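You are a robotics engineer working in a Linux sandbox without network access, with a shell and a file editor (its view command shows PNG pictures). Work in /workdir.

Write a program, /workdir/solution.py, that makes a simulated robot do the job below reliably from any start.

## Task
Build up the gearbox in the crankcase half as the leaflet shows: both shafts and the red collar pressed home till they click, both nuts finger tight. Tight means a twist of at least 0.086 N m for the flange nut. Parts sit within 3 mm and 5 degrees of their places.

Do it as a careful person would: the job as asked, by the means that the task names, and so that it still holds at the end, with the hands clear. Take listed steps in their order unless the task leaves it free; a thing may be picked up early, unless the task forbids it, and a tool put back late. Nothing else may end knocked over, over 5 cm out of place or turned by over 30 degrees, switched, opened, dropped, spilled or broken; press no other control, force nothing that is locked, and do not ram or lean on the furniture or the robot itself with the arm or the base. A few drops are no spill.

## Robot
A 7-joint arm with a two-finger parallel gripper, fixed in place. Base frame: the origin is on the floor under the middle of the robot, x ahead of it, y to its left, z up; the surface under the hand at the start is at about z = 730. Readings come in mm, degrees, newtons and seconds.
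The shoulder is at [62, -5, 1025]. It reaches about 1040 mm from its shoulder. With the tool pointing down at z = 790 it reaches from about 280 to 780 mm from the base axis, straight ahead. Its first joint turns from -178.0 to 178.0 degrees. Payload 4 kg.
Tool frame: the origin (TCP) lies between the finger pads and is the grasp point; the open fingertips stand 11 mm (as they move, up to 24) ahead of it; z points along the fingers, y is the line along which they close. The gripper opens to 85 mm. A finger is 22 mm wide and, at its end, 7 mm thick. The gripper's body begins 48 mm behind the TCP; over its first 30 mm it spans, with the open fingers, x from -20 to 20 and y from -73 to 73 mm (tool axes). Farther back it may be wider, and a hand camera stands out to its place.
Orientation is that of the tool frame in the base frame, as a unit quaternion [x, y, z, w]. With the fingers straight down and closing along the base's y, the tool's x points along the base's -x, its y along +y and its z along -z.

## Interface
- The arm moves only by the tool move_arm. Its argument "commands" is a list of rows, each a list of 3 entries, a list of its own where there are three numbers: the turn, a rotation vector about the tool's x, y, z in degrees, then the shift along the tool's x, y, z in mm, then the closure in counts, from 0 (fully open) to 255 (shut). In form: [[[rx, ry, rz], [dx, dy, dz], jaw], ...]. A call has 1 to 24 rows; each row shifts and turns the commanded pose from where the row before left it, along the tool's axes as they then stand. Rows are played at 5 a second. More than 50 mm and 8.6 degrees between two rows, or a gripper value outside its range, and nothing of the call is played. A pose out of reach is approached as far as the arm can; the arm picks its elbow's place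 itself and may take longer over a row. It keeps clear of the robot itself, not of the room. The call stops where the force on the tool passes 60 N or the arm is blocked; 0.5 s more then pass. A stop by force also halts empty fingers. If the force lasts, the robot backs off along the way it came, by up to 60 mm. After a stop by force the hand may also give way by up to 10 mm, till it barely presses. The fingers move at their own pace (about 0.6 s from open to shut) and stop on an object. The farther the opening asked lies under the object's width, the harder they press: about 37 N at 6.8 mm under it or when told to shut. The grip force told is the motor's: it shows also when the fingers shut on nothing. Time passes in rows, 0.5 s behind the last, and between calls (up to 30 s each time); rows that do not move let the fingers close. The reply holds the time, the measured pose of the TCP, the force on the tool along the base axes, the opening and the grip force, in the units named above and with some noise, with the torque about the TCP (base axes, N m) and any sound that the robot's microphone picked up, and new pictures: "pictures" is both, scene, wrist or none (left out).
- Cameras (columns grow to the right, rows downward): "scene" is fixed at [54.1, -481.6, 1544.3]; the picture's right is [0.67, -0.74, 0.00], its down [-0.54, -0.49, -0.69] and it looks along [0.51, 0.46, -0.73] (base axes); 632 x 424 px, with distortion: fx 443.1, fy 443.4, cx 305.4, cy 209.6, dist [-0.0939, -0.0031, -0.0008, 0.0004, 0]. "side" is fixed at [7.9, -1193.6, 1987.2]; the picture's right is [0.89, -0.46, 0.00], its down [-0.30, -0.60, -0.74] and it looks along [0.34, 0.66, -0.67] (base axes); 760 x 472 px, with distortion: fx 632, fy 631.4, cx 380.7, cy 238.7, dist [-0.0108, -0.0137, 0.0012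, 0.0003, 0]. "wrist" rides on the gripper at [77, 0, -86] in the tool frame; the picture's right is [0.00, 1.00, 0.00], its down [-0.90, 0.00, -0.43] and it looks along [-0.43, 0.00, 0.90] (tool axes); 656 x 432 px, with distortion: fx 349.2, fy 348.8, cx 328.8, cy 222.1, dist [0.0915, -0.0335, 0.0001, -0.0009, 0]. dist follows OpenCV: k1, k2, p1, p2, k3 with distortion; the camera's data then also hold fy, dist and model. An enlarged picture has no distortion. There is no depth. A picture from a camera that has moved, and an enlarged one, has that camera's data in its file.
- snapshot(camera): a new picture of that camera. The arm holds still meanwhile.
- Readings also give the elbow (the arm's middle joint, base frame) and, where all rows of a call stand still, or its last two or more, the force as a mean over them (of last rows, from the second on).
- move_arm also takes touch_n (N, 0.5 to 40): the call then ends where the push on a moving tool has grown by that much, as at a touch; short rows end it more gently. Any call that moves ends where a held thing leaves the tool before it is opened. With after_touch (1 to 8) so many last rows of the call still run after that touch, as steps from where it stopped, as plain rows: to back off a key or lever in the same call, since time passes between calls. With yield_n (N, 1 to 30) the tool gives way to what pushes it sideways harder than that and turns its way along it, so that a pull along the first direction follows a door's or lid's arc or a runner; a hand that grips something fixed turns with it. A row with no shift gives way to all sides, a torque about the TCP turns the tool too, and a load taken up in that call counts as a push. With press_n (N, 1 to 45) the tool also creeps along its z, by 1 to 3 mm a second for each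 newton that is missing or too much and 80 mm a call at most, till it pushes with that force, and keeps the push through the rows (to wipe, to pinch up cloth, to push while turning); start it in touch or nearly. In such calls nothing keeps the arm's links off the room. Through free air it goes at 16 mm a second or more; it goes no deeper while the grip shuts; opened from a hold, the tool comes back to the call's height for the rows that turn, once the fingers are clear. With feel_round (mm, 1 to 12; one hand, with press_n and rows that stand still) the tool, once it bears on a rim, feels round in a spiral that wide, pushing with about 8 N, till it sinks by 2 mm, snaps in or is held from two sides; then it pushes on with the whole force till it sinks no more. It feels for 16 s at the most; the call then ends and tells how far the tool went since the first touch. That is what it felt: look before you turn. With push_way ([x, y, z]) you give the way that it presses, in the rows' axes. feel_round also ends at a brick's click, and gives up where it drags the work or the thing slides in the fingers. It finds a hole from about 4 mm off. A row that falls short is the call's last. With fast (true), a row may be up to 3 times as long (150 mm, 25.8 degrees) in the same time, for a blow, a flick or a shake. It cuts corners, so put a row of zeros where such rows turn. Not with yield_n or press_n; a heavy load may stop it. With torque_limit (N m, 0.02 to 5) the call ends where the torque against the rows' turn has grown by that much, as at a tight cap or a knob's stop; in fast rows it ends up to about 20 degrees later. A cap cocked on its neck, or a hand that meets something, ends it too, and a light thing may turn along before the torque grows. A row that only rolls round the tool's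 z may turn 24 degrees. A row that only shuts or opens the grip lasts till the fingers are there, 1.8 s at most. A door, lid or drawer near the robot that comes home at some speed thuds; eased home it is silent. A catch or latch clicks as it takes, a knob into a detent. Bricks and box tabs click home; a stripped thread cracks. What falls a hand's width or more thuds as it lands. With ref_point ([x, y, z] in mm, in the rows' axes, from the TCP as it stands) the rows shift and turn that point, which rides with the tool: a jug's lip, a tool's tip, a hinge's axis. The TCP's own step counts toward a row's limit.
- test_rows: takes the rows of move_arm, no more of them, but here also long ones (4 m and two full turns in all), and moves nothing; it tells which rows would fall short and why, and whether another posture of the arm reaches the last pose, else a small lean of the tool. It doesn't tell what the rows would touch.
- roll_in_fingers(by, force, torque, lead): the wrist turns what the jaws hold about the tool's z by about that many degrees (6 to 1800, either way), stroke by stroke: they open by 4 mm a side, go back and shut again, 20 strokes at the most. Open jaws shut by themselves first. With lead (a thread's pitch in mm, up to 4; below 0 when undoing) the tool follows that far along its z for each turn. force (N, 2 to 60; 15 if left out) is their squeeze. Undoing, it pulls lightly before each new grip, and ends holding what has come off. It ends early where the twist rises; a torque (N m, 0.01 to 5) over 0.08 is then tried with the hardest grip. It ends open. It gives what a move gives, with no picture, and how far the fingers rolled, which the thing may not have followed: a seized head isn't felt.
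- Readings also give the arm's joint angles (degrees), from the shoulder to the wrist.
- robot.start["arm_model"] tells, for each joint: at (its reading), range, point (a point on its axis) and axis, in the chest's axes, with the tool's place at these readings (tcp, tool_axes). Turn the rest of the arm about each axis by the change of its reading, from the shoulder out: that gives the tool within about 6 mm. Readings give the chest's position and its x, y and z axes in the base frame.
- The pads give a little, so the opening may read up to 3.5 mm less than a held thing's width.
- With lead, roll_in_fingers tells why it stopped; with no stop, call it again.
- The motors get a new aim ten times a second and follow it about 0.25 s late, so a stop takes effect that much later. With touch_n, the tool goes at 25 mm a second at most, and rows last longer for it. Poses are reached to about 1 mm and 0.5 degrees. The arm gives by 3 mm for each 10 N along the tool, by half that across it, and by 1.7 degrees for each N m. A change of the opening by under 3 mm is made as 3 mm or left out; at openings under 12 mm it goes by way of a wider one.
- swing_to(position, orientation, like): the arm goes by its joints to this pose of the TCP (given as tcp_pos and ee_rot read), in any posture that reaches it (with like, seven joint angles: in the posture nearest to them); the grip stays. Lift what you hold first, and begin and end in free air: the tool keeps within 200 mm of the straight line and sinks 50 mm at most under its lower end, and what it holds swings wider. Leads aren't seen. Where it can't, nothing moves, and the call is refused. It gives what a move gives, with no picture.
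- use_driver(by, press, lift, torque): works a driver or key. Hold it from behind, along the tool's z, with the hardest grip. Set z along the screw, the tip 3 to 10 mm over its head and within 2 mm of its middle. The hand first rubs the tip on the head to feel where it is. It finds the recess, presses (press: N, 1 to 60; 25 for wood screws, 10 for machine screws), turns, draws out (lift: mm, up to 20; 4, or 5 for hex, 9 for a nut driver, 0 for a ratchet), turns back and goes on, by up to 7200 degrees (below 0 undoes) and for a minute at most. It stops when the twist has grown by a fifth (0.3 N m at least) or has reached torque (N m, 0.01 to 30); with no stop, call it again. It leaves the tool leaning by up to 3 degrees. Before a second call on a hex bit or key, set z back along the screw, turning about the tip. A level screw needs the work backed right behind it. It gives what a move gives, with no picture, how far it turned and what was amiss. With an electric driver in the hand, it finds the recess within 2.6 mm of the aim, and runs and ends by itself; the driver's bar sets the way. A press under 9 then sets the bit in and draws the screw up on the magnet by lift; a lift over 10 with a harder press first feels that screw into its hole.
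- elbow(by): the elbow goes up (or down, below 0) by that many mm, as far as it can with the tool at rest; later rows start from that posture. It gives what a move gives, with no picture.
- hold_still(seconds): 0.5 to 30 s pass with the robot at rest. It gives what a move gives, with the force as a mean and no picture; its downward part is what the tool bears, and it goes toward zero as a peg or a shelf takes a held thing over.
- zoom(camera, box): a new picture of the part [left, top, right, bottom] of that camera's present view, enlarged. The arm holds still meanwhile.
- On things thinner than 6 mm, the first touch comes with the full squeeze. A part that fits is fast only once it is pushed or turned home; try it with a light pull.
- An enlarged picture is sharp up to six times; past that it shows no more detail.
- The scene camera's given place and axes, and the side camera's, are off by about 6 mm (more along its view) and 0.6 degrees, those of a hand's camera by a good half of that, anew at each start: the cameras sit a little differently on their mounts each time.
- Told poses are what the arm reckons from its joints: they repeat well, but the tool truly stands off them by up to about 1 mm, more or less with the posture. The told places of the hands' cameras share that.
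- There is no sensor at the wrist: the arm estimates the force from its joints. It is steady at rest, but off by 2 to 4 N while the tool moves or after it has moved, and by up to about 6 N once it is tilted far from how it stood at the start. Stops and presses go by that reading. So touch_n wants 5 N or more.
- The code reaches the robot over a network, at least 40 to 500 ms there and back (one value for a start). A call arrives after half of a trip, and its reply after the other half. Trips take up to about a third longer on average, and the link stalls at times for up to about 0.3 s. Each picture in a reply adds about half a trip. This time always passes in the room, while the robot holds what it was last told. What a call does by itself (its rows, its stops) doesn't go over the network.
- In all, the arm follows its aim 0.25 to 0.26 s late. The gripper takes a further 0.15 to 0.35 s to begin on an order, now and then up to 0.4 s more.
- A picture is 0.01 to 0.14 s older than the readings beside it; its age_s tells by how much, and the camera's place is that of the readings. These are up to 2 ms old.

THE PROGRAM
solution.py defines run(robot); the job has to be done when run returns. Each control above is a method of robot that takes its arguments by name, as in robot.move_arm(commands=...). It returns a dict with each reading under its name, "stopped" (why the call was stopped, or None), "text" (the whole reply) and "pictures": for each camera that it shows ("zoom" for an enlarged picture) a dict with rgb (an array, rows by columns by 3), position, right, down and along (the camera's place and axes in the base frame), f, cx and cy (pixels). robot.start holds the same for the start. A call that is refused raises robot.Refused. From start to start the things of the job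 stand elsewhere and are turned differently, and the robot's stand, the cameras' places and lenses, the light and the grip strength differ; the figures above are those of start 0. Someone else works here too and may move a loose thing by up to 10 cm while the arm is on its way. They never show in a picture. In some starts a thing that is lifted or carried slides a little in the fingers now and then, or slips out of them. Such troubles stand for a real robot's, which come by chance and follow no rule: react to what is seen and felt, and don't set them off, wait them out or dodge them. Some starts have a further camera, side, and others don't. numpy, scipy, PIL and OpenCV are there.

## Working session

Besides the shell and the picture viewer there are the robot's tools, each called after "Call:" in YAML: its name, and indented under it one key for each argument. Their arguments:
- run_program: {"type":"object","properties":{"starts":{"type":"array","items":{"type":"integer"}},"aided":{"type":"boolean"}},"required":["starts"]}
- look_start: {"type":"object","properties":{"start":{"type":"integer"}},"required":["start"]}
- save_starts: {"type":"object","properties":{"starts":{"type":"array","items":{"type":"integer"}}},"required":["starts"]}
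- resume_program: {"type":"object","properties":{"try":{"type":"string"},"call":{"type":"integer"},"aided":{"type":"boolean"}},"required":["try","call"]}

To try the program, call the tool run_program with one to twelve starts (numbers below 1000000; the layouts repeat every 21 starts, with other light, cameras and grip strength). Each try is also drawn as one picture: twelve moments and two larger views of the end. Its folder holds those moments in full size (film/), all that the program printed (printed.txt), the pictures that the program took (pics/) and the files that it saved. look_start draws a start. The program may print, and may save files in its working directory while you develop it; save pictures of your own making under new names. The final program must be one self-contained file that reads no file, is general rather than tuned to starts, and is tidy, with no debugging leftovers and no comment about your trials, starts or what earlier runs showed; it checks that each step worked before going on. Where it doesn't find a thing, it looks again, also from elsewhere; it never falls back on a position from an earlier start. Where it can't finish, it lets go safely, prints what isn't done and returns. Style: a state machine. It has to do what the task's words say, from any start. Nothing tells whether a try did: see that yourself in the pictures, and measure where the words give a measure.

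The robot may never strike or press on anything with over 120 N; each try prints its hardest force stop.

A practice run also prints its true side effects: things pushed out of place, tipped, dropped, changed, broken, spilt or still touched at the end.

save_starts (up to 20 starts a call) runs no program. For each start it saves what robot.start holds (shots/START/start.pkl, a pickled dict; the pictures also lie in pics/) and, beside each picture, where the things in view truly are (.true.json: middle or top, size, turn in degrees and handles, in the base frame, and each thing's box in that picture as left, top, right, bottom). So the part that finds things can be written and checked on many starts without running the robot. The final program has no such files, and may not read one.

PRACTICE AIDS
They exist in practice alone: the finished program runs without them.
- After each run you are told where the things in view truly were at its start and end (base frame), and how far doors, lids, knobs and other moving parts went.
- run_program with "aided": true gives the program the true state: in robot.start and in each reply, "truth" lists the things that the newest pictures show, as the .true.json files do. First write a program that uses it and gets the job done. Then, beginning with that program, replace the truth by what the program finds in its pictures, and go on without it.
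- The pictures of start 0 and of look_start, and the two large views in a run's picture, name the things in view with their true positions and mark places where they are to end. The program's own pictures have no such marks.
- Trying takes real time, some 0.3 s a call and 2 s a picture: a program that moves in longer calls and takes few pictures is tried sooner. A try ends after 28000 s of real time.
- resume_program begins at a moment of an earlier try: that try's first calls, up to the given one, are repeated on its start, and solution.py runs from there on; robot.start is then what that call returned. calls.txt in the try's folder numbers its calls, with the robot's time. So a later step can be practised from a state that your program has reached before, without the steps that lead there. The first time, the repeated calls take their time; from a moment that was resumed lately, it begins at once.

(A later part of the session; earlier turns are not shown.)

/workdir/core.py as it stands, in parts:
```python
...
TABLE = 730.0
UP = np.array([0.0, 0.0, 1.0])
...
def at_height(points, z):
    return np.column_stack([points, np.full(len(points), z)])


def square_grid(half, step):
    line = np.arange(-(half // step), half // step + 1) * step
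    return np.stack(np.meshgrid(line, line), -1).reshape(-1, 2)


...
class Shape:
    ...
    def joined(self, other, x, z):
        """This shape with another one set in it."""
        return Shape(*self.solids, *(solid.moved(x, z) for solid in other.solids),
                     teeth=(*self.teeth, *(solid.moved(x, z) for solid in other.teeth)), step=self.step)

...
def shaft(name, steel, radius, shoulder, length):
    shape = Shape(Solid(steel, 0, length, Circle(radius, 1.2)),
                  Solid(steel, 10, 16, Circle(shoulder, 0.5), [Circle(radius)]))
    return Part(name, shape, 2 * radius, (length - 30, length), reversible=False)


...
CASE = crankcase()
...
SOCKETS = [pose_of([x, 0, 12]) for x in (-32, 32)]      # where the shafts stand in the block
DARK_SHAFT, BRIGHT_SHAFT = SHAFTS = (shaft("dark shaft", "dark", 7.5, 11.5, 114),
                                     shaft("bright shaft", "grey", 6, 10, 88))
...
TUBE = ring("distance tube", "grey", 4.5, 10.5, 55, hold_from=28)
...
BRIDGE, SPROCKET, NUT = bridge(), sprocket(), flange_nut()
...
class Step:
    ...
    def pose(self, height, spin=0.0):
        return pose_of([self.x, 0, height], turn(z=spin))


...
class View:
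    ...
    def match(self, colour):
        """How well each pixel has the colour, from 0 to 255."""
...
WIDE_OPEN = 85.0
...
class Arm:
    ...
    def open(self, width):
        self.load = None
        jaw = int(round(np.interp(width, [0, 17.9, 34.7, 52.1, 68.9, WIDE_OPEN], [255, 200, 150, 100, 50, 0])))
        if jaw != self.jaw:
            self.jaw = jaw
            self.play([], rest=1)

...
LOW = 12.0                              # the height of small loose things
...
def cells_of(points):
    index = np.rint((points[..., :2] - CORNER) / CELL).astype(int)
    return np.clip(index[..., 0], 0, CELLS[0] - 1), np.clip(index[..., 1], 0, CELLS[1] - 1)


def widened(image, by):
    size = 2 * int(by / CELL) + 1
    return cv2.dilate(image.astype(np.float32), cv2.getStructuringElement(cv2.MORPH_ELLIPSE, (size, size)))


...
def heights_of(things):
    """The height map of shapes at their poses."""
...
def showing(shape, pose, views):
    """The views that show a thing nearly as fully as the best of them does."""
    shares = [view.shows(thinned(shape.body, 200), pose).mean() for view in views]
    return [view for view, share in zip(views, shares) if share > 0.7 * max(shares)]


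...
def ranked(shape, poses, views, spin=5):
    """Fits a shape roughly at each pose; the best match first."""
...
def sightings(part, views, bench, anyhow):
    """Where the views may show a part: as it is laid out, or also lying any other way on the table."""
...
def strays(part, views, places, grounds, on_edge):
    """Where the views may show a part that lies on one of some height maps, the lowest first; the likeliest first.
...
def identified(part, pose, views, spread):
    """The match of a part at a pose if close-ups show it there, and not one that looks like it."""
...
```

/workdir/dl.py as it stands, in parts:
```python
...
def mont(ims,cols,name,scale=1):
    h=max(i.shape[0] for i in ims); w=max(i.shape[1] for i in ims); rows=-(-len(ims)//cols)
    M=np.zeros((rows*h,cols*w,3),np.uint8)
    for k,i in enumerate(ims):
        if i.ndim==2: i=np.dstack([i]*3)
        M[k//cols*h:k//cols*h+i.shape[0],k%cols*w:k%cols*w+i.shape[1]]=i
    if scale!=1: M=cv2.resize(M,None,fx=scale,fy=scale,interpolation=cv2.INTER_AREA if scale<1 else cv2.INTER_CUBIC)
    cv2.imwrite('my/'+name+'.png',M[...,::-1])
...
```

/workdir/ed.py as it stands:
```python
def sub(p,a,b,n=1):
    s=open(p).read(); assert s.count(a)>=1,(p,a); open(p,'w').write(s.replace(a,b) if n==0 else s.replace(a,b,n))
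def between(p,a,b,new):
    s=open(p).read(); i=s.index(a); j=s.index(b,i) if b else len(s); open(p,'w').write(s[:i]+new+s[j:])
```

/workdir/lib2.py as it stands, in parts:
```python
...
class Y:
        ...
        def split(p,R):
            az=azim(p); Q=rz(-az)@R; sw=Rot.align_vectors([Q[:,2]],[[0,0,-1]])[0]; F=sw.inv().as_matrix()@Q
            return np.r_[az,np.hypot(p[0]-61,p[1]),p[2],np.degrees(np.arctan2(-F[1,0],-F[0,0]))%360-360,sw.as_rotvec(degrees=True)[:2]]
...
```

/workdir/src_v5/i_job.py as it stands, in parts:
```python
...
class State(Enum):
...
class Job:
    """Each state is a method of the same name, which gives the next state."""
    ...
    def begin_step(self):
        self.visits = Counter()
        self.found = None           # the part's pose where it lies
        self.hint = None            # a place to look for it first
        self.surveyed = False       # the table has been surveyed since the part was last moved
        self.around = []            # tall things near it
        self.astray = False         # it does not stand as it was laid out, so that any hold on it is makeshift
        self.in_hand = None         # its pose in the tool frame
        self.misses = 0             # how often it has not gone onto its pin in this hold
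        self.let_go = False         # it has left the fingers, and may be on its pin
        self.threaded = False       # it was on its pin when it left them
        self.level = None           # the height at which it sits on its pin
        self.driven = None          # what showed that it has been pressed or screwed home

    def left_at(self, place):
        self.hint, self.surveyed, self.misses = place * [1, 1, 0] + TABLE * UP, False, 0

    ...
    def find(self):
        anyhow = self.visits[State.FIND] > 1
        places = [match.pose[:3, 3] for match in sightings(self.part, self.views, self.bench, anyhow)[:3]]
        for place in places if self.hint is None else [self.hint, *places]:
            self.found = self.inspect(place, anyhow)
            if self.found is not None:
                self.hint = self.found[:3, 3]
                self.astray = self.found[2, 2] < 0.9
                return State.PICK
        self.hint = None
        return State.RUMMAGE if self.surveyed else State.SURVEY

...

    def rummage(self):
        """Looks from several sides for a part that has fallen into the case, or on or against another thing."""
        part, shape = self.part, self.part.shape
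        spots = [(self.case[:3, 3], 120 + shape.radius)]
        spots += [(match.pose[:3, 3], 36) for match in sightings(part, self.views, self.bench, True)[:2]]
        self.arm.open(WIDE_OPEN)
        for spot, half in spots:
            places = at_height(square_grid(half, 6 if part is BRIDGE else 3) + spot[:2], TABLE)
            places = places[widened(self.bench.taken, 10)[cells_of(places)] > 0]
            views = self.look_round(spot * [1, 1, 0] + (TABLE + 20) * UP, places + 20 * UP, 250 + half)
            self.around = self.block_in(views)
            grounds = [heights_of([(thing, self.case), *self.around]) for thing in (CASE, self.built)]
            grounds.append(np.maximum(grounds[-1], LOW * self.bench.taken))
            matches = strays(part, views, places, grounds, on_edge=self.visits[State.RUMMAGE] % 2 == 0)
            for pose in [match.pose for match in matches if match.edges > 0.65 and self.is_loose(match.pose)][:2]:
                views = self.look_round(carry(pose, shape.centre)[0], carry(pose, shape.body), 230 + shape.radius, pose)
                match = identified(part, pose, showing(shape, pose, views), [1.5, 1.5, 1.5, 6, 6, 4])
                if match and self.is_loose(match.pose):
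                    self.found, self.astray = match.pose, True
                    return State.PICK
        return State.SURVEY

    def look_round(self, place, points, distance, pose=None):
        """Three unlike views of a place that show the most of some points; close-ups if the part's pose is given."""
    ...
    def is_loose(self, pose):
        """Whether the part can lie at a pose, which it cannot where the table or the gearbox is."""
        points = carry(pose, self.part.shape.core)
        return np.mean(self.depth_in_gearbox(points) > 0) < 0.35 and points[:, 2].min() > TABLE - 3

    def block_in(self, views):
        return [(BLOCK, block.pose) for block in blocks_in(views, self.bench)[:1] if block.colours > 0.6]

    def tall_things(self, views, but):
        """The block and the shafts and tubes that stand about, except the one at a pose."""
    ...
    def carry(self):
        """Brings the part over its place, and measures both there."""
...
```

View /workdir/runs/025_start60/film.png

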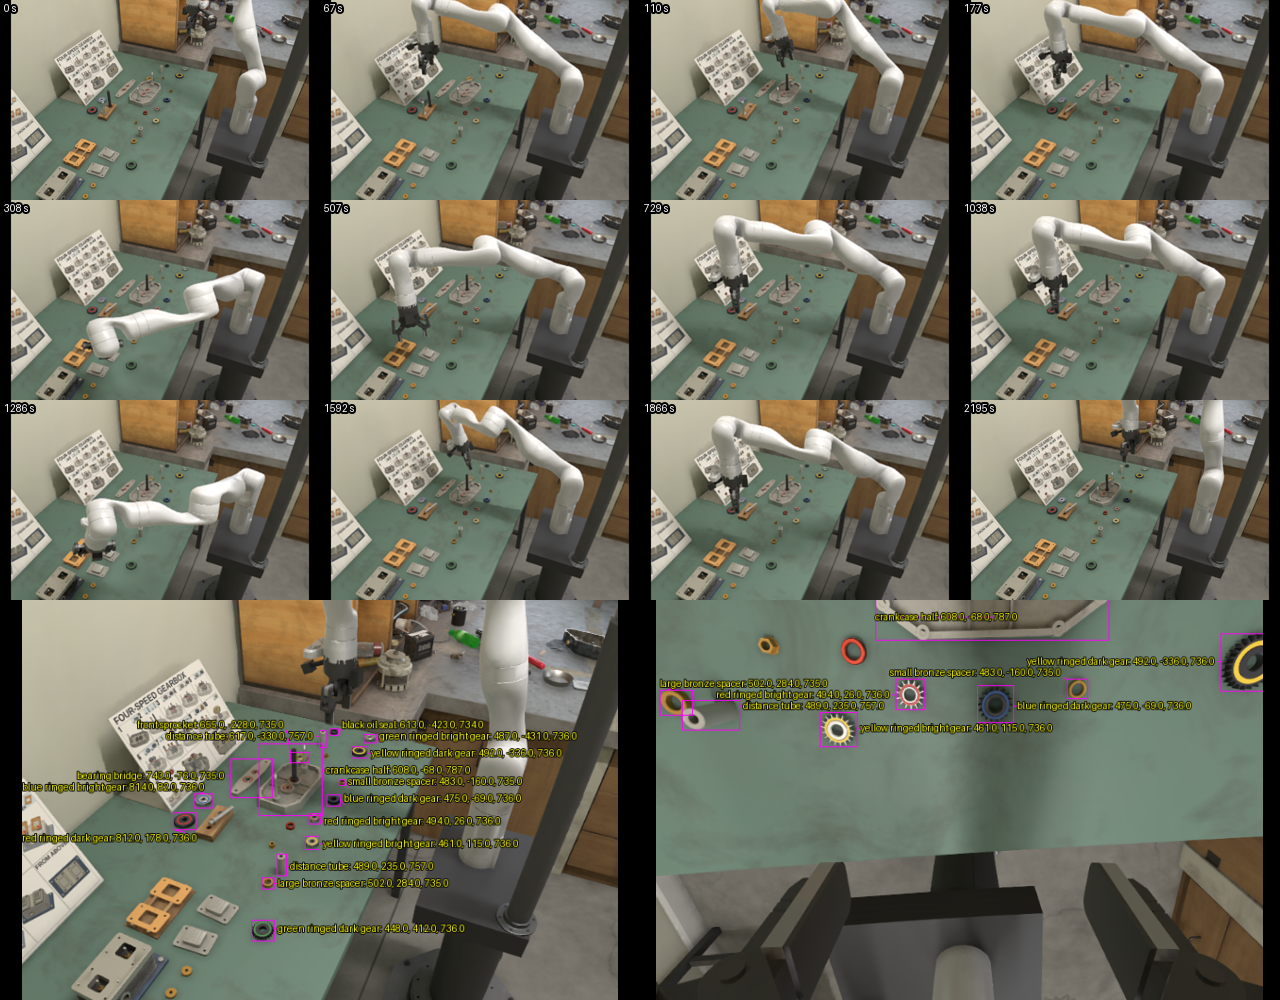

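```bash
cd /workdir && ls runs/025_start60 | head; ls runs/025_start60/pics | wc -l; ls runs/025_start60/film; head -150 runs/025_start60/calls.txt | cut -c1-160 | sed -n 55,150p; cat replay.py own.py rl.py dev_log.py dev_trace.py
```

```text
calls.txt
film
film.png
pics
printed.txt
solution.py
1204
00_0s.png
01_67s.png
02_110s.png
03_177s.png
04_308s.png
05_507s.png
06_729s.png
07_1038s.png
08_1286s.png
09_1592s.png
10_1866s.png
11_2195s.png
55 118.2 s move_arm
56 120.6 s move_arm
57 122.3 s move_arm
58 123.8 s move_arm
59 125.2 s move_arm
60 127.1 s move_arm
61 130.8 s move_arm
62 131.2 s zoom
63 132.1 s zoom
64 138.2 s move_arm
65 138.6 s zoom
66 140.0 s zoom
67 143.3 s move_arm
68 147.2 s move_arm
69 149.8 s move_arm
70 151.1 s move_arm
71 154.4 s move_arm
72 155.9 s move_arm
73 158.3 s move_arm
74 160.1 s move_arm
75 163.6 s move_arm
76 164.0 s zoom
77 164.8 s zoom
78 167.2 s move_arm
79 167.6 s zoom
80 168.4 s zoom
81 177.1 s move_arm
82 177.5 s zoom
83 179.3 s zoom
84 180.0 s zoom
85 182.9 s move_arm
86 183.2 s zoom
87 185.2 s zoom
88 185.9 s zoom
89 188.1 s move_arm
90 188.5 s zoom
91 190.2 s zoom
92 190.8 s zoom
93 193.9 s move_arm
94 194.3 s zoom
95 196.2 s zoom
96 196.9 s zoom
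97 200.4 s move_arm
98 200.8 s zoom
99 201.4 s zoom
100 204.8 s move_arm
101 205.2 s zoom
102 205.7 s zoom
103 208.2 s move_arm
104 208.6 s zoom
105 209.1 s zoom
106 212.6 s move_arm
107 212.9 s zoom
108 213.5 s zoom
109 216.0 s move_arm
110 216.4 s zoom
111 216.9 s zoom
112 220.2 s move_arm
113 220.5 s zoom
114 221.1 s zoom
115 224.2 s move_arm
116 224.5 s zoom
117 225.4 s zoom
118 227.9 s move_arm
119 228.2 s zoom
120 229.1 s zoom
121 238.1 s move_arm
122 238.5 s zoom
123 239.7 s zoom
124 240.3 s zoom
125 242.5 s move_arm
126 242.8 s zoom
127 244.2 s zoom
128 244.8 s zoom
129 246.5 s move_arm
130 246.9 s zoom
131 248.3 s zoom
132 249.0 s zoom
133 259.2 s move_arm
134 259.6 s zoom
135 262.4 s move_arm
136 262.8 s zoom
137 265.7 s move_arm
138 266.1 s zoom
139 292.1 s move_arm
140 292.4 s zoom
141 294.7 s move_arm
142 295.0 s zoom
143 297.3 s move_arm
144 297.6 s zoom
145 301.6 s move_arm
146 302.2 s zoom
147 304.5 s move_arm
148 304.8 s zoom
149 307.2 s move_arm
150 307.6 s zoom
"""dev: run the current code against a recorded log, as long as the kinds of calls agree"""
from rl import *
class End(BaseException): pass
class Replay:
    class Refused(Exception): pass
    def __init__(self,run,upto=10**9):
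        self.L=getlog(run)['log']; self.i=0; self.upto=upto; self.start=dict(self.L[0][2]); self.start['pictures']={'wrist':dict(self.start['pictures']['wrist'],rgb=np.zeros((432,656,3),np.uint8))}
    def __getattr__(self,name):
        def call(**kw):
            self.i+=1
            if self.i>=min(len(self.L),self.upto) or self.L[self.i][0]!=name: raise End(f'{self.i} {name}')
            e=self.L[self.i]
            if 'refused' in e[2]: raise self.Refused(e[2]['refused'])
            return dict(e[2],pictures={'zoom':zoom(e)}) if name=='zoom' else e[2]
        return call
"""dev: replay a run with its own program up to a call, and keep the job's state for the current code"""
import sys,importlib.util,pickle,os,numpy as np
from replay import Replay,End
import core
def own(run,upto,state=None):
    """The job as it was when call upto+1 was about to be made (or on entering a state after call upto)."""
    f=f'runs/{run}/job_{upto}_{state}.pkl'
    if not os.path.exists(f):
        spec=importlib.util.spec_from_file_location('sol',f'runs/{run}/solution.py'); S=importlib.util.module_from_spec(spec); sys.modules['sol']=S; spec.loader.exec_module(S)
        r=Replay(run,upto+1); j=S.Job(r)
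        if state:
            g=getattr(S.Job,state)
            def stop(self):
                if r.i>=upto: raise End('state')
                return g(self)
            setattr(S.Job,state,stop)
        try: j.run()
        except End as e: print('end',e)
        names=[s.part.name+str(s.x) for s in S.leaflet()]; a=j.arm
        pickle.dump(dict(steps=[names.index(s.part.name+str(s.x)) for s in j.steps],solids=len(j.built.solids),taken=j.bench.taken,pictures=j.pictures,
            around=[('BLOCK' if s is S.BLOCK else 'TUBE' if s is S.TUBE.shape else 'BRIGHT_SHAFT',p) for s,p in j.around],visits={k.name:v for k,v in j.visits.items()},
            job={k:getattr(j,k) for k in('case','found','hint','astray','in_hand','misses','let_go','level','driven')},
            arm={k:getattr(a,k) for k in('jaw','load','held_width','table_shade','pose','width','mount','mount_error','frame_shift')}),open(f,'wb'))
    d=pickle.load(open(f,'rb')); r=Replay(run); r.i=upto; j=core.Job(r); L=core.leaflet()
    j.steps=[L[i] for i in d['steps']]; vars(j).update(d['job']); vars(j.arm).update(d['arm']); j.bench.taken=d['taken']; j.pictures=d['pictures']; j.views=[j.arm.view(p) for p in j.pictures]
    j.visits.update({core.State[k]:v for k,v in d['visits'].items()})
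    j.around=[(getattr(getattr(core,n),'shape',getattr(core,n)),p) for n,p in d['around']]
    for s in L:
        if len(j.built.solids)<d['solids']: j.built=j.built.joined(s.part.shape,s.x,s.seat)
    return j
"""dev: read logs of runs"""
from core import *
from dl import mont,und
import pickle,glob,json,time,sys
np.set_printoptions(suppress=True,linewidth=200,precision=2)
NAMES={'red ringed bright gear':'rb','red ringed dark gear':'rd'}
def getlog(run):
    d=pickle.load(open(f'runs/{run}/log.pkl','rb'))
    files=sorted(glob.glob(f'runs/{run}/pics/*_zoom.png'),key=lambda f:int(f.split('/')[-1].split('_')[0])); z=[e for e in d['log'] if e[0]=='zoom' and 'refused' not in e[2]]
    for e,f in zip(z,files[len(files)-len(z):]): e[2]['pictures']['zoom']['file']=f
    return d
def zoom(e):
    p=dict(e[2]['pictures']['zoom']); p['rgb']=np.ascontiguousarray(cv2.imread(p['file'])[...,::-1]); return p
def rgb(run,i,cam='zoom'):
    return np.ascontiguousarray(cv2.imread(f'runs/{run}/pics/{i:03d}_{cam}.png')[...,::-1])
def pic(run,i,cam='zoom',log=None):
    p=dict(log[i][2]['pictures'][cam]) if log else json.load(open(f'runs/{run}/pics/{i:03d}_{cam}.json'))
    p['rgb']=rgb(run,i,cam); return p
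def plain(p,shade=None):
    return View(p['rgb'],np.array([[p['f'],0,p['cx']],[0,p['f'],p['cy']],[0,0,1]]),told_camera(p),shade)
def tcp(r): return pose_of(r['tcp_pos'],Rotation.from_quat(r['ee_rot']).as_matrix())
def draw(v,shape,pose,k=1,im=None,col=(0,255,255)):
    im=cv2.resize(v.rgb,None,fx=k,fy=k,interpolation=cv2.INTER_CUBIC) if im is None else im; s=v.aspect(shape,pose,1500)
    for u,w,_ in zip(*v.project(s.edges[:,:3],pose)): cv2.circle(im,(int((u+.5)*k*4-2),int((w+.5)*k*4-2)),3,col,-1,cv2.LINE_AA,2)
    return im
import pickle, time, traceback
class Recorder:
    def __init__(self, robot):
        self.robot, self.Refused, self.start, self.log, self.notes = robot, robot.Refused, robot.start, [], []
        self.log.append(('start', {}, self.slim(robot.start)))
    def slim(self, r):
        r = dict(r)
        if r.get('pictures'):
            r['pictures'] = {k: {a: b for a, b in p.items() if a != 'rgb'} for k, p in r['pictures'].items()}
        return r
    def __getattr__(self, name):
        def call(**kw):
            try:
                r = getattr(self.robot, name)(**kw)
            except self.Refused as e:
                self.log.append((name, kw, {'refused': str(e)})); raise
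            self.log.append((name, kw, self.slim(r)))
            return r
        return call
    def save(self):
        pickle.dump(dict(log=self.log, notes=self.notes), open('log.pkl', 'wb'))
_run = run
def run(robot):
    global REC
    REC = Recorder(robot)
    try:
        _run(REC)
    except Exception:
        print('EXC', ' | '.join(l.strip() for l in traceback.format_exc().splitlines()[-7:] if '^' not in l)[:500])
    finally:
        REC.save()
import time
NOTES = []
def note(*a):
    try: n = len(REC.log) - 1; REC.notes.append((n, *a))
    except NameError: NOTES.append(a)
def shape_name(shape):
    for s in leaflet():
        if s.part.shape is shape: return s.part.name
    return 'block' if shape is BLOCK else 'case'
_fit = fit
def fit(shape, pose, views, spread, blurs=(0.5, 0.15), pivot=None):
    m = _fit(shape, pose, views, spread, blurs, pivot)
    if len(blurs) > 1: note('fit', shape_name(shape), float(m.edges), float(m.colours), pose, m.pose, float(m.free))
    return m
_level_of = level_of
def level_of(step, case, view, expected):
    l = _level_of(step, case, view, expected); note('level', step.part.name, None if l is None else l - step.seat); return l
def _wrap(name):
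    f = getattr(Job, name)
    def g(self):
        note('state', name, self.part.name if self.steps else '', time.time()); return f(self)
    setattr(Job, name, g)
for _s in State:
    if _s is not State.DONE: _wrap(_s.name.lower())
```

```bash
cd /workdir && awk 'NR>=150 && NR<=420 {printf "%s:%s:%s ", $1,$2,substr($4,1,1)} END{print ""}' runs/025_start60/calls.txt; ls runs/025_start60/pics | grep png | sed -n 30,160p | tr '\n' ' '; cat dl.py | head -30; cat dev_pack.py dev_drop.py
```

```text
150:307.6:z 151:313.7:m 152:314.1:z 153:316.7:m 154:317.1:z 155:321.1:m 156:321.5:z 157:329.1:m 158:329.4:z 159:331.7:m 160:332.1:z 161:334.3:m 162:334.7:z 163:338.1:m 164:338.5:z 165:341.1:m 166:341.5:z 167:345.4:m 168:345.7:z 169:352.0:m 170:353.5:m 171:353.9:z 172:354.4:z 173:358.4:m 174:358.8:z 175:359.3:z 176:361.6:m 177:361.9:z 178:362.5:z 179:366.6:m 180:366.9:z 181:367.5:z 182:369.7:m 183:370.1:z 184:370.6:z 185:374.4:m 186:374.8:z 187:375.3:z 188:377.4:m 189:377.8:z 190:378.3:z 191:381.7:m 192:382.1:z 193:382.7:z 194:385.8:m 195:386.1:z 196:387.0:z 197:389.4:m 198:389.8:z 199:390.6:z 200:400.6:m 201:401.0:z 202:402.1:z 203:402.7:z 204:404.9:m 205:405.2:z 206:406.5:z 207:407.1:z 208:412.8:m 209:413.2:z 210:414.0:z 211:414.6:z 212:425.1:m 213:425.5:z 214:428.4:m 215:428.7:z 216:431.6:m 217:432.0:z 218:456.6:m 219:456.9:z 220:459.2:m 221:459.6:z 222:464.6:m 223:465.0:z 224:470.3:m 225:470.6:z 226:472.9:m 227:473.2:z 228:476.2:m 229:476.5:z 230:480.6:m 231:480.9:z 232:483.1:m 233:483.5:z 234:485.8:m 235:486.1:z 236:492.1:m 237:492.5:z 238:495.0:m 239:495.3:z 240:499.4:m 241:499.7:z 242:506.8:m 243:507.2:z 244:509.9:m 245:510.2:z 246:514.1:m 247:514.5:z 248:518.4:m 249:518.8:z 250:519.4:z 251:522.8:m 252:523.2:z 253:523.7:z 254:526.1:m 255:526.5:z 256:527.0:z 257:530.5:m 258:530.9:z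 259:531.4:z 260:533.9:m 261:534.3:z 262:534.8:z 263:538.1:m 264:538.4:z 265:539.0:z 266:542.1:m 267:542.4:z 268:543.3:z 269:545.8:m 270:546.1:z 271:546.9:z 272:556.6:m 273:556.9:z 274:558.3:z 275:558.9:z 276:561.1:m 277:561.4:z 278:562.9:z 279:563.5:z 280:565.5:m 281:565.9:z 282:567.2:z 283:567.9:z 284:578.0:m 285:578.3:z 286:581.1:m 287:581.5:z 288:586.4:m 289:586.8:z 290:616.2:m 291:617.3:m 292:617.7:z 293:619.9:m 294:620.3:z 295:625.3:m 296:625.7:z 297:630.1:m 298:630.5:z 299:632.7:m 300:633.1:z 301:635.5:m 302:635.9:z 303:642.0:m 304:642.4:z 305:645.0:m 306:645.3:z 307:649.4:m 308:649.7:z 309:657.0:m 310:657.3:z 311:659.6:m 312:659.9:z 313:662.2:m 314:662.5:z 315:666.0:m 316:666.3:z 317:669.0:m 318:669.3:z 319:673.1:m 320:673.5:z 321:679.6:m 322:681.1:m 323:681.4:z 324:682.0:z 325:686.1:m 326:686.4:z 327:686.9:z 328:689.2:m 329:689.5:z 330:690.1:z 331:694.1:m 332:694.5:z 333:695.0:z 334:697.3:m 335:697.6:z 336:698.2:z 337:702.0:m 338:702.4:z 339:702.9:z 340:705.0:m 341:705.3:z 342:705.9:z 343:709.4:m 344:709.7:z 345:710.2:z 346:713.4:m 347:713.7:z 348:714.5:z 349:717.0:m 350:717.4:z 351:718.2:z 352:729.0:m 353:729.4:z 354:730.7:z 355:731.4:z 356:733.5:m 357:733.9:z 358:735.2:z 359:735.9:z 360:741.7:m 361:742.0:z 362:742.9:z 363:743.5:z 364:754.3:m 365:754.6:z 366:756.7:m 367:757.1:z 368:761.9:m 369:762.4:z 370:789.7:m 371:790.1:z 372:792.3:m 373:792.7:z 374:794.9:m 375:795.3:z 376:798.9:m 377:799.3:z 378:801.5:m 379:801.9:z 380:804.1:m 381:804.5:z 382:810.5:m 383:810.9:z 384:813.4:m 385:813.7:z 386:817.9:m 387:818.3:z 388:825.6:m 389:826.0:z 390:828.6:m 391:829.0:z 392:832.9:m 393:833.2:z 394:837.2:m 395:837.6:z 396:838.2:z 397:841.6:m 398:842.0:z 399:842.5:z 400:845.0:m 401:845.4:z 402:845.9:z 403:849.4:m 404:849.8:z 405:850.3:z 406:852.9:m 407:853.2:z 408:853.7:z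 409:857.0:m 410:857.4:z 411:857.9:z 412:861.0:m 413:861.4:z 414:862.2:z 415:864.7:m 416:865.1:z 417:865.9:z 418:875.7:m 419:876.1:z 420:877.5:z 
084_zoom.png 096_zoom.png 097_zoom.png 1000_zoom.png 1002_zoom.png 1003_zoom.png 1005_zoom.png 1006_zoom.png 1008_zoom.png 1009_zoom.png 100_zoom.png 1011_zoom.png 1012_zoom.png 1014_zoom.png 1015_zoom.png 1017_zoom.png 1018_zoom.png 101_zoom.png 1020_zoom.png 1021_zoom.png 1022_zoom.png 1024_zoom.png 1025_zoom.png 1026_zoom.png 1028_zoom.png 1029_zoom.png 1030_zoom.png 1032_zoom.png 1034_zoom.png 1037_zoom.png 1039_zoom.png 1041_zoom.png 1043_zoom.png 1045_zoom.png 1047_zoom.png 1049_zoom.png 104_zoom.png 1051_zoom.png 1053_zoom.png 1055_zoom.png 1057_zoom.png 1059_zoom.png 105_zoom.png 1061_zoom.png 1063_zoom.png 1065_zoom.png 1067_zoom.png 1069_zoom.png 106_zoom.png 1070_zoom.png 1072_zoom.png 1073_zoom.png 1075_zoom.png 1076_zoom.png 1078_zoom.png 1079_zoom.png 1081_zoom.png 1082_zoom.png 1084_zoom.png 1085_zoom.png 1088_zoom.png 1089_zoom.png 108_zoom.png 1091_zoom.png 1092_zoom.png 109_zoom.png 110_zoom.png 113_zoom.png 114_zoom.png 115_zoom.png 117_zoom.png 118_zoom.png 119_zoom.png 122_zoom.png 123_zoom.png 125_zoom.png 126_zoom.png 128_zoom.png 129_zoom.png 132_zoom.png 133_zoom.png 135_zoom.png 136_zoom.png 138_zoom.png 139_zoom.png 142_zoom.png 143_zoom.png 145_zoom.png 146_zoom.png 149_zoom.png 150_zoom.png 151_zoom.png 153_zoom.png 154_zoom.png 155_zoom.png 157_zoom.png 158_zoom.png 159_zoom.png 162_zoom.png 164_zoom.png 166_zoom.png 169_zoom.png 171_zoom.png 173_zoom.png 175_zoom.png 177_zoom.png 179_zoom.png 182_zoom.png 184_zoom.png 186_zoom.png 189_zoom.png 191_zoom.png 193_zoom.png 195_zoom.png 197_zoom.png 199_zoom.png 203_zoom.png 204_zoom.png 206_zoom.png 207_zoom.png 209_zoom.png 210_zoom.png 212_zoom.png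 213_zoom.png 215_zoom.png 216_zoom.png 219_zoom.png 220_zoom.png 222_zoom.png 223_zoom.png 225_zoom.png import pickle, cv2, numpy as np
from lib0 import View
def load(n):
    d=pickle.load(open(f'runs/010_start{n}/data.pkl','rb'))
    for e in d['data']:
        e['pic']['rgb']=cv2.imdecode(np.frombuffer(e['pic']['png'],np.uint8),1)
    return d
def mont(ims,cols,name,scale=1):
    h=max(i.shape[0] for i in ims); w=max(i.shape[1] for i in ims); rows=-(-len(ims)//cols)
    M=np.zeros((rows*h,cols*w,3),np.uint8)
    for k,i in enumerate(ims):
        if i.ndim==2: i=np.dstack([i]*3)
        M[k//cols*h:k//cols*h+i.shape[0],k%cols*w:k%cols*w+i.shape[1]]=i
    if scale!=1: M=cv2.resize(M,None,fx=scale,fy=scale,interpolation=cv2.INTER_AREA if scale<1 else cv2.INTER_CUBIC)
    cv2.imwrite('my/'+name+'.png',M[...,::-1])
def und(pic,rows=432):
    if 'dist' not in pic: return pic
    K=np.array([[pic['f'],0,pic['cx']],[0,pic['fy'],pic['cy']],[0,0,1]]); K2=K.copy(); K2[0,0]=K2[1,1]=pic['f']*1.06
    q={k:v for k,v in pic.items() if k not in('dist','fy','model')}; q['rgb']=cv2.undistort(pic['rgb'],K,np.array(pic['dist'],float),None,K2)[:rows]; q['f']=K2[0,0]; return q
import pickle, time
def pack(pic):
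    d=dict(pic); d['png']=cv2.imencode('.png',d.pop('rgb'))[1].tobytes(); return d
_carry, _thread, _finish, _start = Job.carry, Job.thread, Job.finish, Job.start
def start_with_mode(self):
    self.dice = np.random.default_rng(int(abs(self.robot.start['pictures']['wrist']['f']) * 1000) + DROP_SEED)
    self.mode = DROP_MODE(self)
    note('MODE', self.mode)
    if self.mode == 'table':
        S = self.steps
        self.steps = [S[i] for i in TABLE_STEPS(self.dice)]
    return _start(self)
def skip(self):
    self.steps.pop(0); self.begin_step()
    return State.FIND if self.steps else State.FINISH
def put_away(self):
    spot = self.free_spot(); self.set_down()
    self.bench.taken |= heights_of([(self.part.shape, pose_of(spot))]) > 0
def carry_with_drops(self):
    arm = self.arm
    if self.visits[State.CARRY] == 1 and (self.mode == 'table' or self.dice.random() < DROP_RATE(self.part)):
        plan = self.plan_seat(self.in_hand, self.relief())
        if plan is not None:
            if self.mode == 'table':
                spot = self.bench.free_spot(60, arm.pose[:3, 3])
                if self.part.shape.slender:
                    arm.travel(pose_of(spot, hand_axes(azimuth(spot) + self.dice.uniform(-60, 60), self.dice.uniform(10, 45))))
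                    arm.line(shifted(arm.pose, -UP * self.dice.uniform(90, 130)), 30)
                else:
                    side = rests_of(self.part)[1]
                    targets = np.array([pose_of(spot + 1.5 * UP, turn(z=a)) @ on_the_table(self.part.shape, turn(y=s * 88)) for a in range(0, 360, 20) for s in (1, -1)])
                    hands = targets @ np.linalg.inv(self.in_hand)
                    hand = hands[np.argmin(strain(hands))]
                    hand = pose_of(spot, hand_axes(azimuth(spot) + self.dice.uniform(-40, 40), 62))
                    hand[2, 3] += TABLE + self.dice.uniform(25, 50) - carry(hand, np.vstack([arm.load, hand_points(round(arm.width))]))[:, 2].min()
                    arm.travel(hand); arm.line(hand, 20, touch_n=9)
            else:
                x, y = self.dice.uniform(-85, 85), self.dice.choice([-1, 1]) * self.dice.uniform(25, 50)
                arm.travel(shifted(plan.pose, self.case[:3, :3] @ [x - self.step.x, y, 0]) @ np.linalg.inv(self.in_hand))
            note('DROP', self.part.name)
            arm.open(self.part.width + 15)
            arm.play([], rest=8)
            raise Slipped
    return _carry(self)
def thread_or_skip(self):
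    if self.mode == 'table' and self.part not in (*SHAFTS, TUBE):
        note('READY', float(angle_between(self.in_hand[:3, 2], -UP)))
        put_away(self)
        return skip(self)
    return _thread(self)
def finish_or_skip(self):
    if self.mode == 'table' and self.steps:
        note('GAVE_UP')
        if self.arm.load is not None: put_away(self)
        return skip(self)
    return _finish(self)
_rummage = Job.rummage
def rummage_twice(self):
    if self.visits[State.RUMMAGE] > MOST_RUMMAGES: return State.FINISH
    return _rummage(self)
Job.carry, Job.thread, Job.finish, Job.start, Job.rummage = carry_with_drops, thread_or_skip, finish_or_skip, start_with_mode, rummage_twice
MOST_VISITS = 8
MOST_RUMMAGES = 4
DROP_SEED = 3
def TABLE_STEPS(dice): return [0, 1, int(dice.choice([3,5,7])), 10, 15]
def DROP_MODE(job): return 'table' if abs(job.arm.pose[0, 3] - 431.1) < 0.3 else 'case'
def DROP_RATE(part): return 0.0 if part in SHAFTS else 0.45
```

```bash
cd /workdir && cat > fl.py <<'E'
"""dev: pictures of a run without a log"""
from rl import *
def zooms(run):
    calls=[int(l.split()[0]) for l in open(f'runs/{run}/calls.txt') if l.split()[-1]=='zoom']
    files=sorted(glob.glob(f'runs/{run}/pics/*_zoom.png'),key=lambda f:int(f.split('/')[-1].split('_')[0]))
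    return dict(zip(calls,files[len(files)-len(calls):]))
def load(f):
    p=json.load(open(f[:-4]+'.json')); p['rgb']=np.ascontiguousarray(cv2.imread(f)[...,::-1]); return p
def label(im,t):
    im=im.copy(); cv2.putText(im,str(t),(5,25),0,0.9,(255,255,0),2); return im
E
cat > t63.py <<'E'
from fl import *
Z=zooms('025_start60'); print(len(Z), load(Z[65]).keys(), load(Z[65])['rgb'].shape)
mont([label(load(Z[c])['rgb'],c) for c in Z if 64<c<100][:16],4,'a',0.5)
mont([label(load(Z[c])['rgb'],c) for c in Z if 121<c<169][:28],4,'b',0.5)
E
python3 t63.py
```

```text
599 dict_keys(['position', 'right', 'down', 'along', 'f', 'cx', 'cy', 'age_s', 'rgb']) (437, 656, 3)
```

View /workdir/my/a.png

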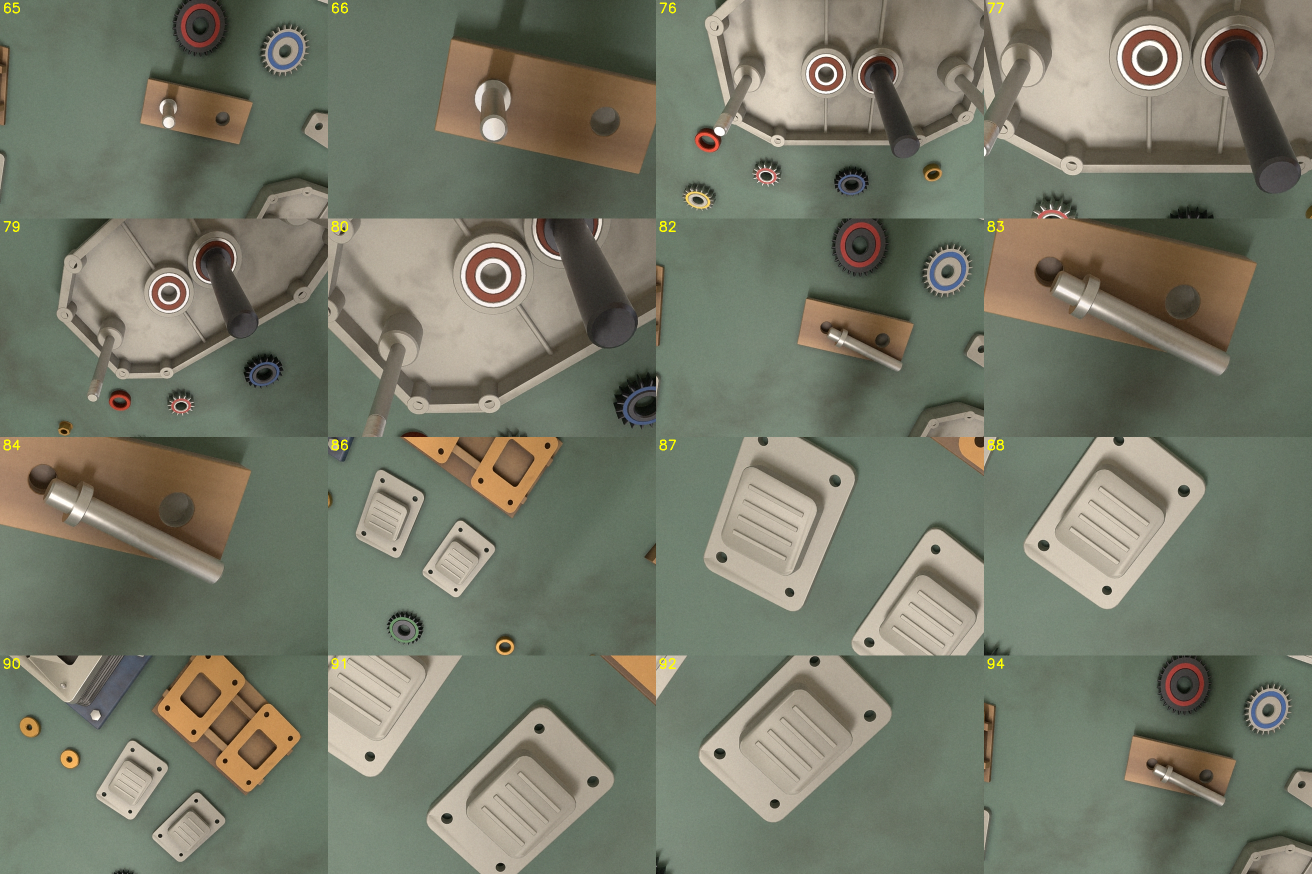

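View /workdir/my/b.png

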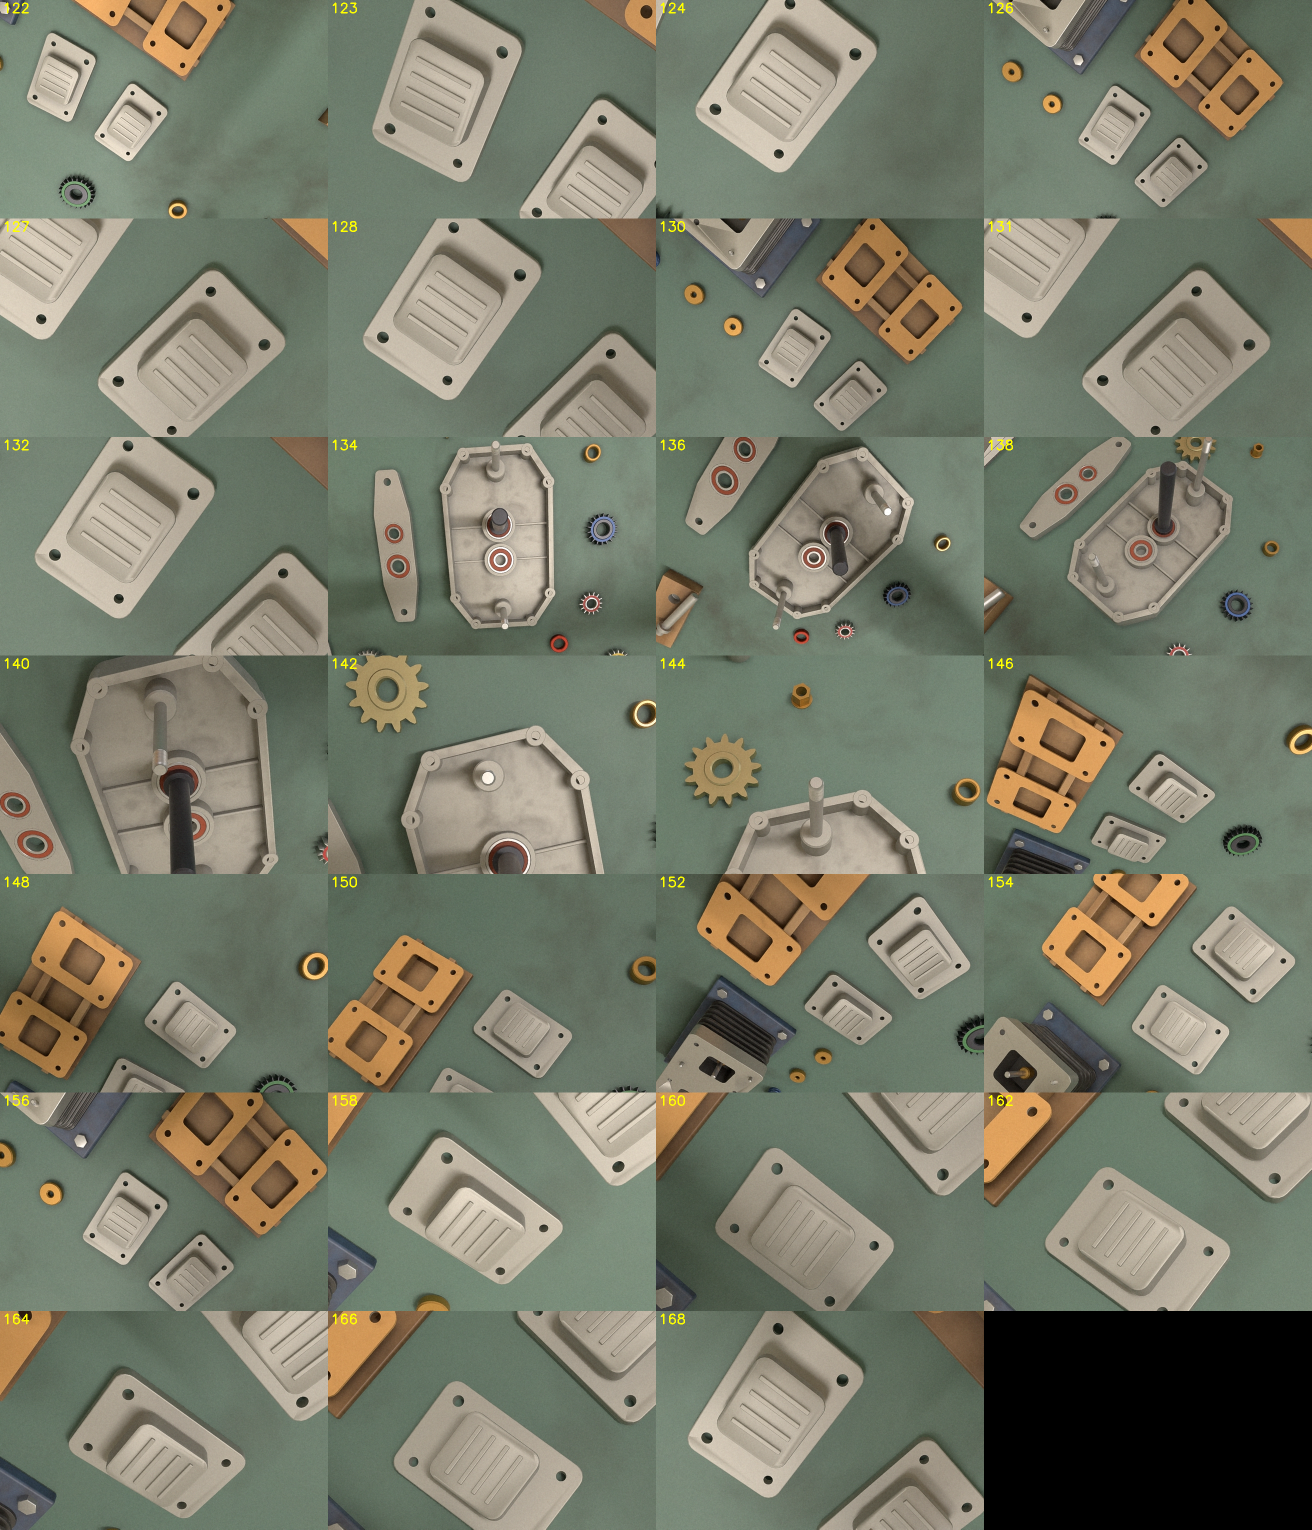

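```bash
cd /workdir && cat ed.py mk.py && cat > e1.py <<'E'
from ed import *
J='src/i_job.py'
sub(J,'''        self.hint = None            # a place to look for it first
''','''        self.hint = None            # where it was last seen or let go
        self.searched = []          # places that have been rummaged for it
''')
sub(J,'''                return State.PICK
        self.hint = None
        return State.RUMMAGE''','''                return State.PICK
        return State.RUMMAGE''')
between(J,'    def rummage(self):','            places = at_height(square_grid(half','''    def hiding_places(self):
        """Places, and how far round them, where a lost part may be: where it was last, the case, and sightings."""
        shape, case = self.part.shape, self.case[:3, 3]
        spots = [(case, 120 + shape.radius)]
        if self.hint is not None and np.linalg.norm(self.hint - case) > 60:
            spots.insert(0, (self.hint, 70 + max(shape.radius, shape.height / 2)))
        places = [match.pose[:3, 3] for match in sightings(self.part, self.views, self.bench, anyhow=True)]
        places.sort(key=lambda place: sum(np.linalg.norm(place - old) < 36 for old in self.searched))
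        return spots + [(place, 36) for place in places[:2]]

    def rummage(self):
        """Looks from several sides for a part that has fallen into the case, or on or against another thing."""
        part, shape = self.part, self.part.shape
        self.arm.open(WIDE_OPEN)
        for spot, half in self.hiding_places():
''')
E
python3 e1.py && sed -n '/def hiding_places/,/def look_round/p' src/i_job.py
```

```text
def sub(p,a,b,n=1):
    s=open(p).read(); assert s.count(a)>=1,(p,a); open(p,'w').write(s.replace(a,b) if n==0 else s.replace(a,b,n))
def between(p,a,b,new):
    s=open(p).read(); i=s.index(a); j=s.index(b,i) if b else len(s); open(p,'w').write(s[:i]+new+s[j:])
import glob,sys
def text(): return ''.join(open(f).read() for f in sorted(glob.glob('/workdir/src/[a-y]_*.py')))
if __name__=='__main__':
    t=text(); open('/workdir/core.py','w').write(t)
    if len(sys.argv)>1:
        open('/workdir/solution.py','w').write(t+''.join('\n\n'+open(f).read() for f in sys.argv[1:] if f!='-'))
    def hiding_places(self):
        """Places, and how far round them, where a lost part may be: where it was last, the case, and sightings."""
        shape, case = self.part.shape, self.case[:3, 3]
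        spots = [(case, 120 + shape.radius)]
        if self.hint is not None and np.linalg.norm(self.hint - case) > 60:
            spots.insert(0, (self.hint, 70 + max(shape.radius, shape.height / 2)))
        places = [match.pose[:3, 3] for match in sightings(self.part, self.views, self.bench, anyhow=True)]
        places.sort(key=lambda place: sum(np.linalg.norm(place - old) < 36 for old in self.searched))
        return spots + [(place, 36) for place in places[:2]]

    def rummage(self):
        """Looks from several sides for a part that has fallen into the case, or on or against another thing."""
        part, shape = self.part, self.part.shape
        self.arm.open(WIDE_OPEN)
        for spot, half in self.hiding_places():
            places = at_height(square_grid(half, 6 if part is BRIDGE else 3) + spot[:2], TABLE)
            places = places[widened(self.bench.taken, 10)[cells_of(places)] > 0]
            views = self.look_round(spot * [1, 1, 0] + (TABLE + 20) * UP, places + 20 * UP, 250 + half)
            self.around = self.block_in(views)
            grounds = [heights_of([(thing, self.case), *self.around]) for thing in (CASE, self.built)]
            grounds.append(np.maximum(grounds[-1], LOW * self.bench.taken))
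            matches = strays(part, views, places, grounds, on_edge=self.visits[State.RUMMAGE] % 2 == 0)
            for pose in [match.pose for match in matches if match.edges > 0.65 and self.is_loose(match.pose)][:2]:
                views = self.look_round(carry(pose, shape.centre)[0], carry(pose, shape.body), 230 + shape.radius, pose)
                match = identified(part, pose, showing(shape, pose, views), [1.5, 1.5, 1.5, 6, 6, 4])
                if match and self.is_loose(match.pose):
                    self.found, self.astray = match.pose, True
                    return State.PICK
        return State.SURVEY

    def look_round(self, place, points, distance, pose=None):
```

```bash
cd /workdir && cat > e2.py <<'E'
from ed import *
J='src/i_job.py'
between(J,'    def rummage(self):','    def look_round(self','''    def rummage(self):
        """Looks from several sides for a part that has fallen into the case, or on or against another thing."""
        self.arm.open(WIDE_OPEN)
        for spot, half in self.hiding_places():
            self.searched.append(spot)
            places = at_height(square_grid(half, 6 if self.part is BRIDGE else 3) + spot[:2], TABLE)
            places = places[widened(self.bench.taken, 10)[cells_of(places)] > 0]
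            self.found = self.stray_among(places, spot, 250 + half) if len(places) else None
            if self.found is not None:
                self.hint, self.astray = self.found[:3, 3] * [1, 1, 0] + TABLE * UP, True
                return State.PICK
        return State.SURVEY

    def stray_among(self, places, spot, distance):
        """Gives the part's pose if it lies, in any way, at one of the places round a spot."""
        part, shape = self.part, self.part.shape
        overviews = self.look_round(spot * [1, 1, 0] + (TABLE + 20) * UP, places + 20 * UP, distance)
        block = self.block_in(overviews)
        grounds = [heights_of([(thing, self.case), *block]) for thing in (CASE, self.built)]
        grounds.append(np.maximum(grounds[-1], LOW * self.bench.taken))
        matches = strays(part, overviews, places, grounds, on_edge=self.visits[State.RUMMAGE] % 2 == 0)
        for pose in [match.pose for match in matches if match.edges > 0.65 and self.is_loose(match.pose)][:2]:
            views = self.look_round(carry(pose, shape.centre)[0], carry(pose, shape.body), 230 + shape.radius, pose)
            match = identified(part, pose, showing(shape, pose, views), [1.5, 1.5, 1.5, 6, 6, 4])
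            if match and self.is_loose(match.pose):
                self.around = self.tall_things(overviews, match.pose)
                return match.pose
        return None

''')
between(J,'    def tall_things(self','    # ------------------------------------------------------------ fetching','''    def tall_things(self, views, but):
        """The block and the shafts and tubes that stand about, except the one at a pose."""
        def apart(pose):
            return np.linalg.norm(pose[:3, 3] - but[:3, 3]) > self.part.shape.radius

        things = self.block_in(views)
        if self.part is DARK_SHAFT:
            sockets = [pose @ socket for _, pose in things for socket in SOCKETS if apart(pose @ socket)]
            things += [(BRIGHT_SHAFT.shape, shaft.pose) for shaft in ranked(BRIGHT_SHAFT.shape, sockets, views)[:1]]
        if any(step.part is TUBE for step in self.steps):
            tubes = sightings(TUBE, views, self.bench, anyhow=False)
            things += [(TUBE.shape, tube.pose) for tube in tubes if tube.score > 2.2 and apart(tube.pose)]
        return things

''')
E
python3 e2.py && cat > dev_from.py <<'E'
_start0 = Job.start
def start_from(self):
    for _ in range(DONE_STEPS):
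        step = self.steps.pop(0); self.built = self.built.joined(step.part.shape, step.x, step.seat)
    self.steps = self.steps[:TODO_STEPS]
    self.left_at(self.arm.pose[:3, 3])
    return _start0(self)
Job.start = start_from
DONE_STEPS, TODO_STEPS = 1, 2
MOST_VISITS = 6
E
python3 mk.py dev_from.py dev_trace.py dev_log.py && python3 -c "import solution" && sed -n 66,76p runs/025_start60/calls.txt
```

```text
66 140.0 s zoom
67 143.3 s move_arm
68 147.2 s move_arm
69 149.8 s move_arm
70 151.1 s move_arm
71 154.4 s move_arm
72 155.9 s move_arm
73 158.3 s move_arm
74 160.1 s move_arm
75 163.6 s move_arm
76 164.0 s zoom
```

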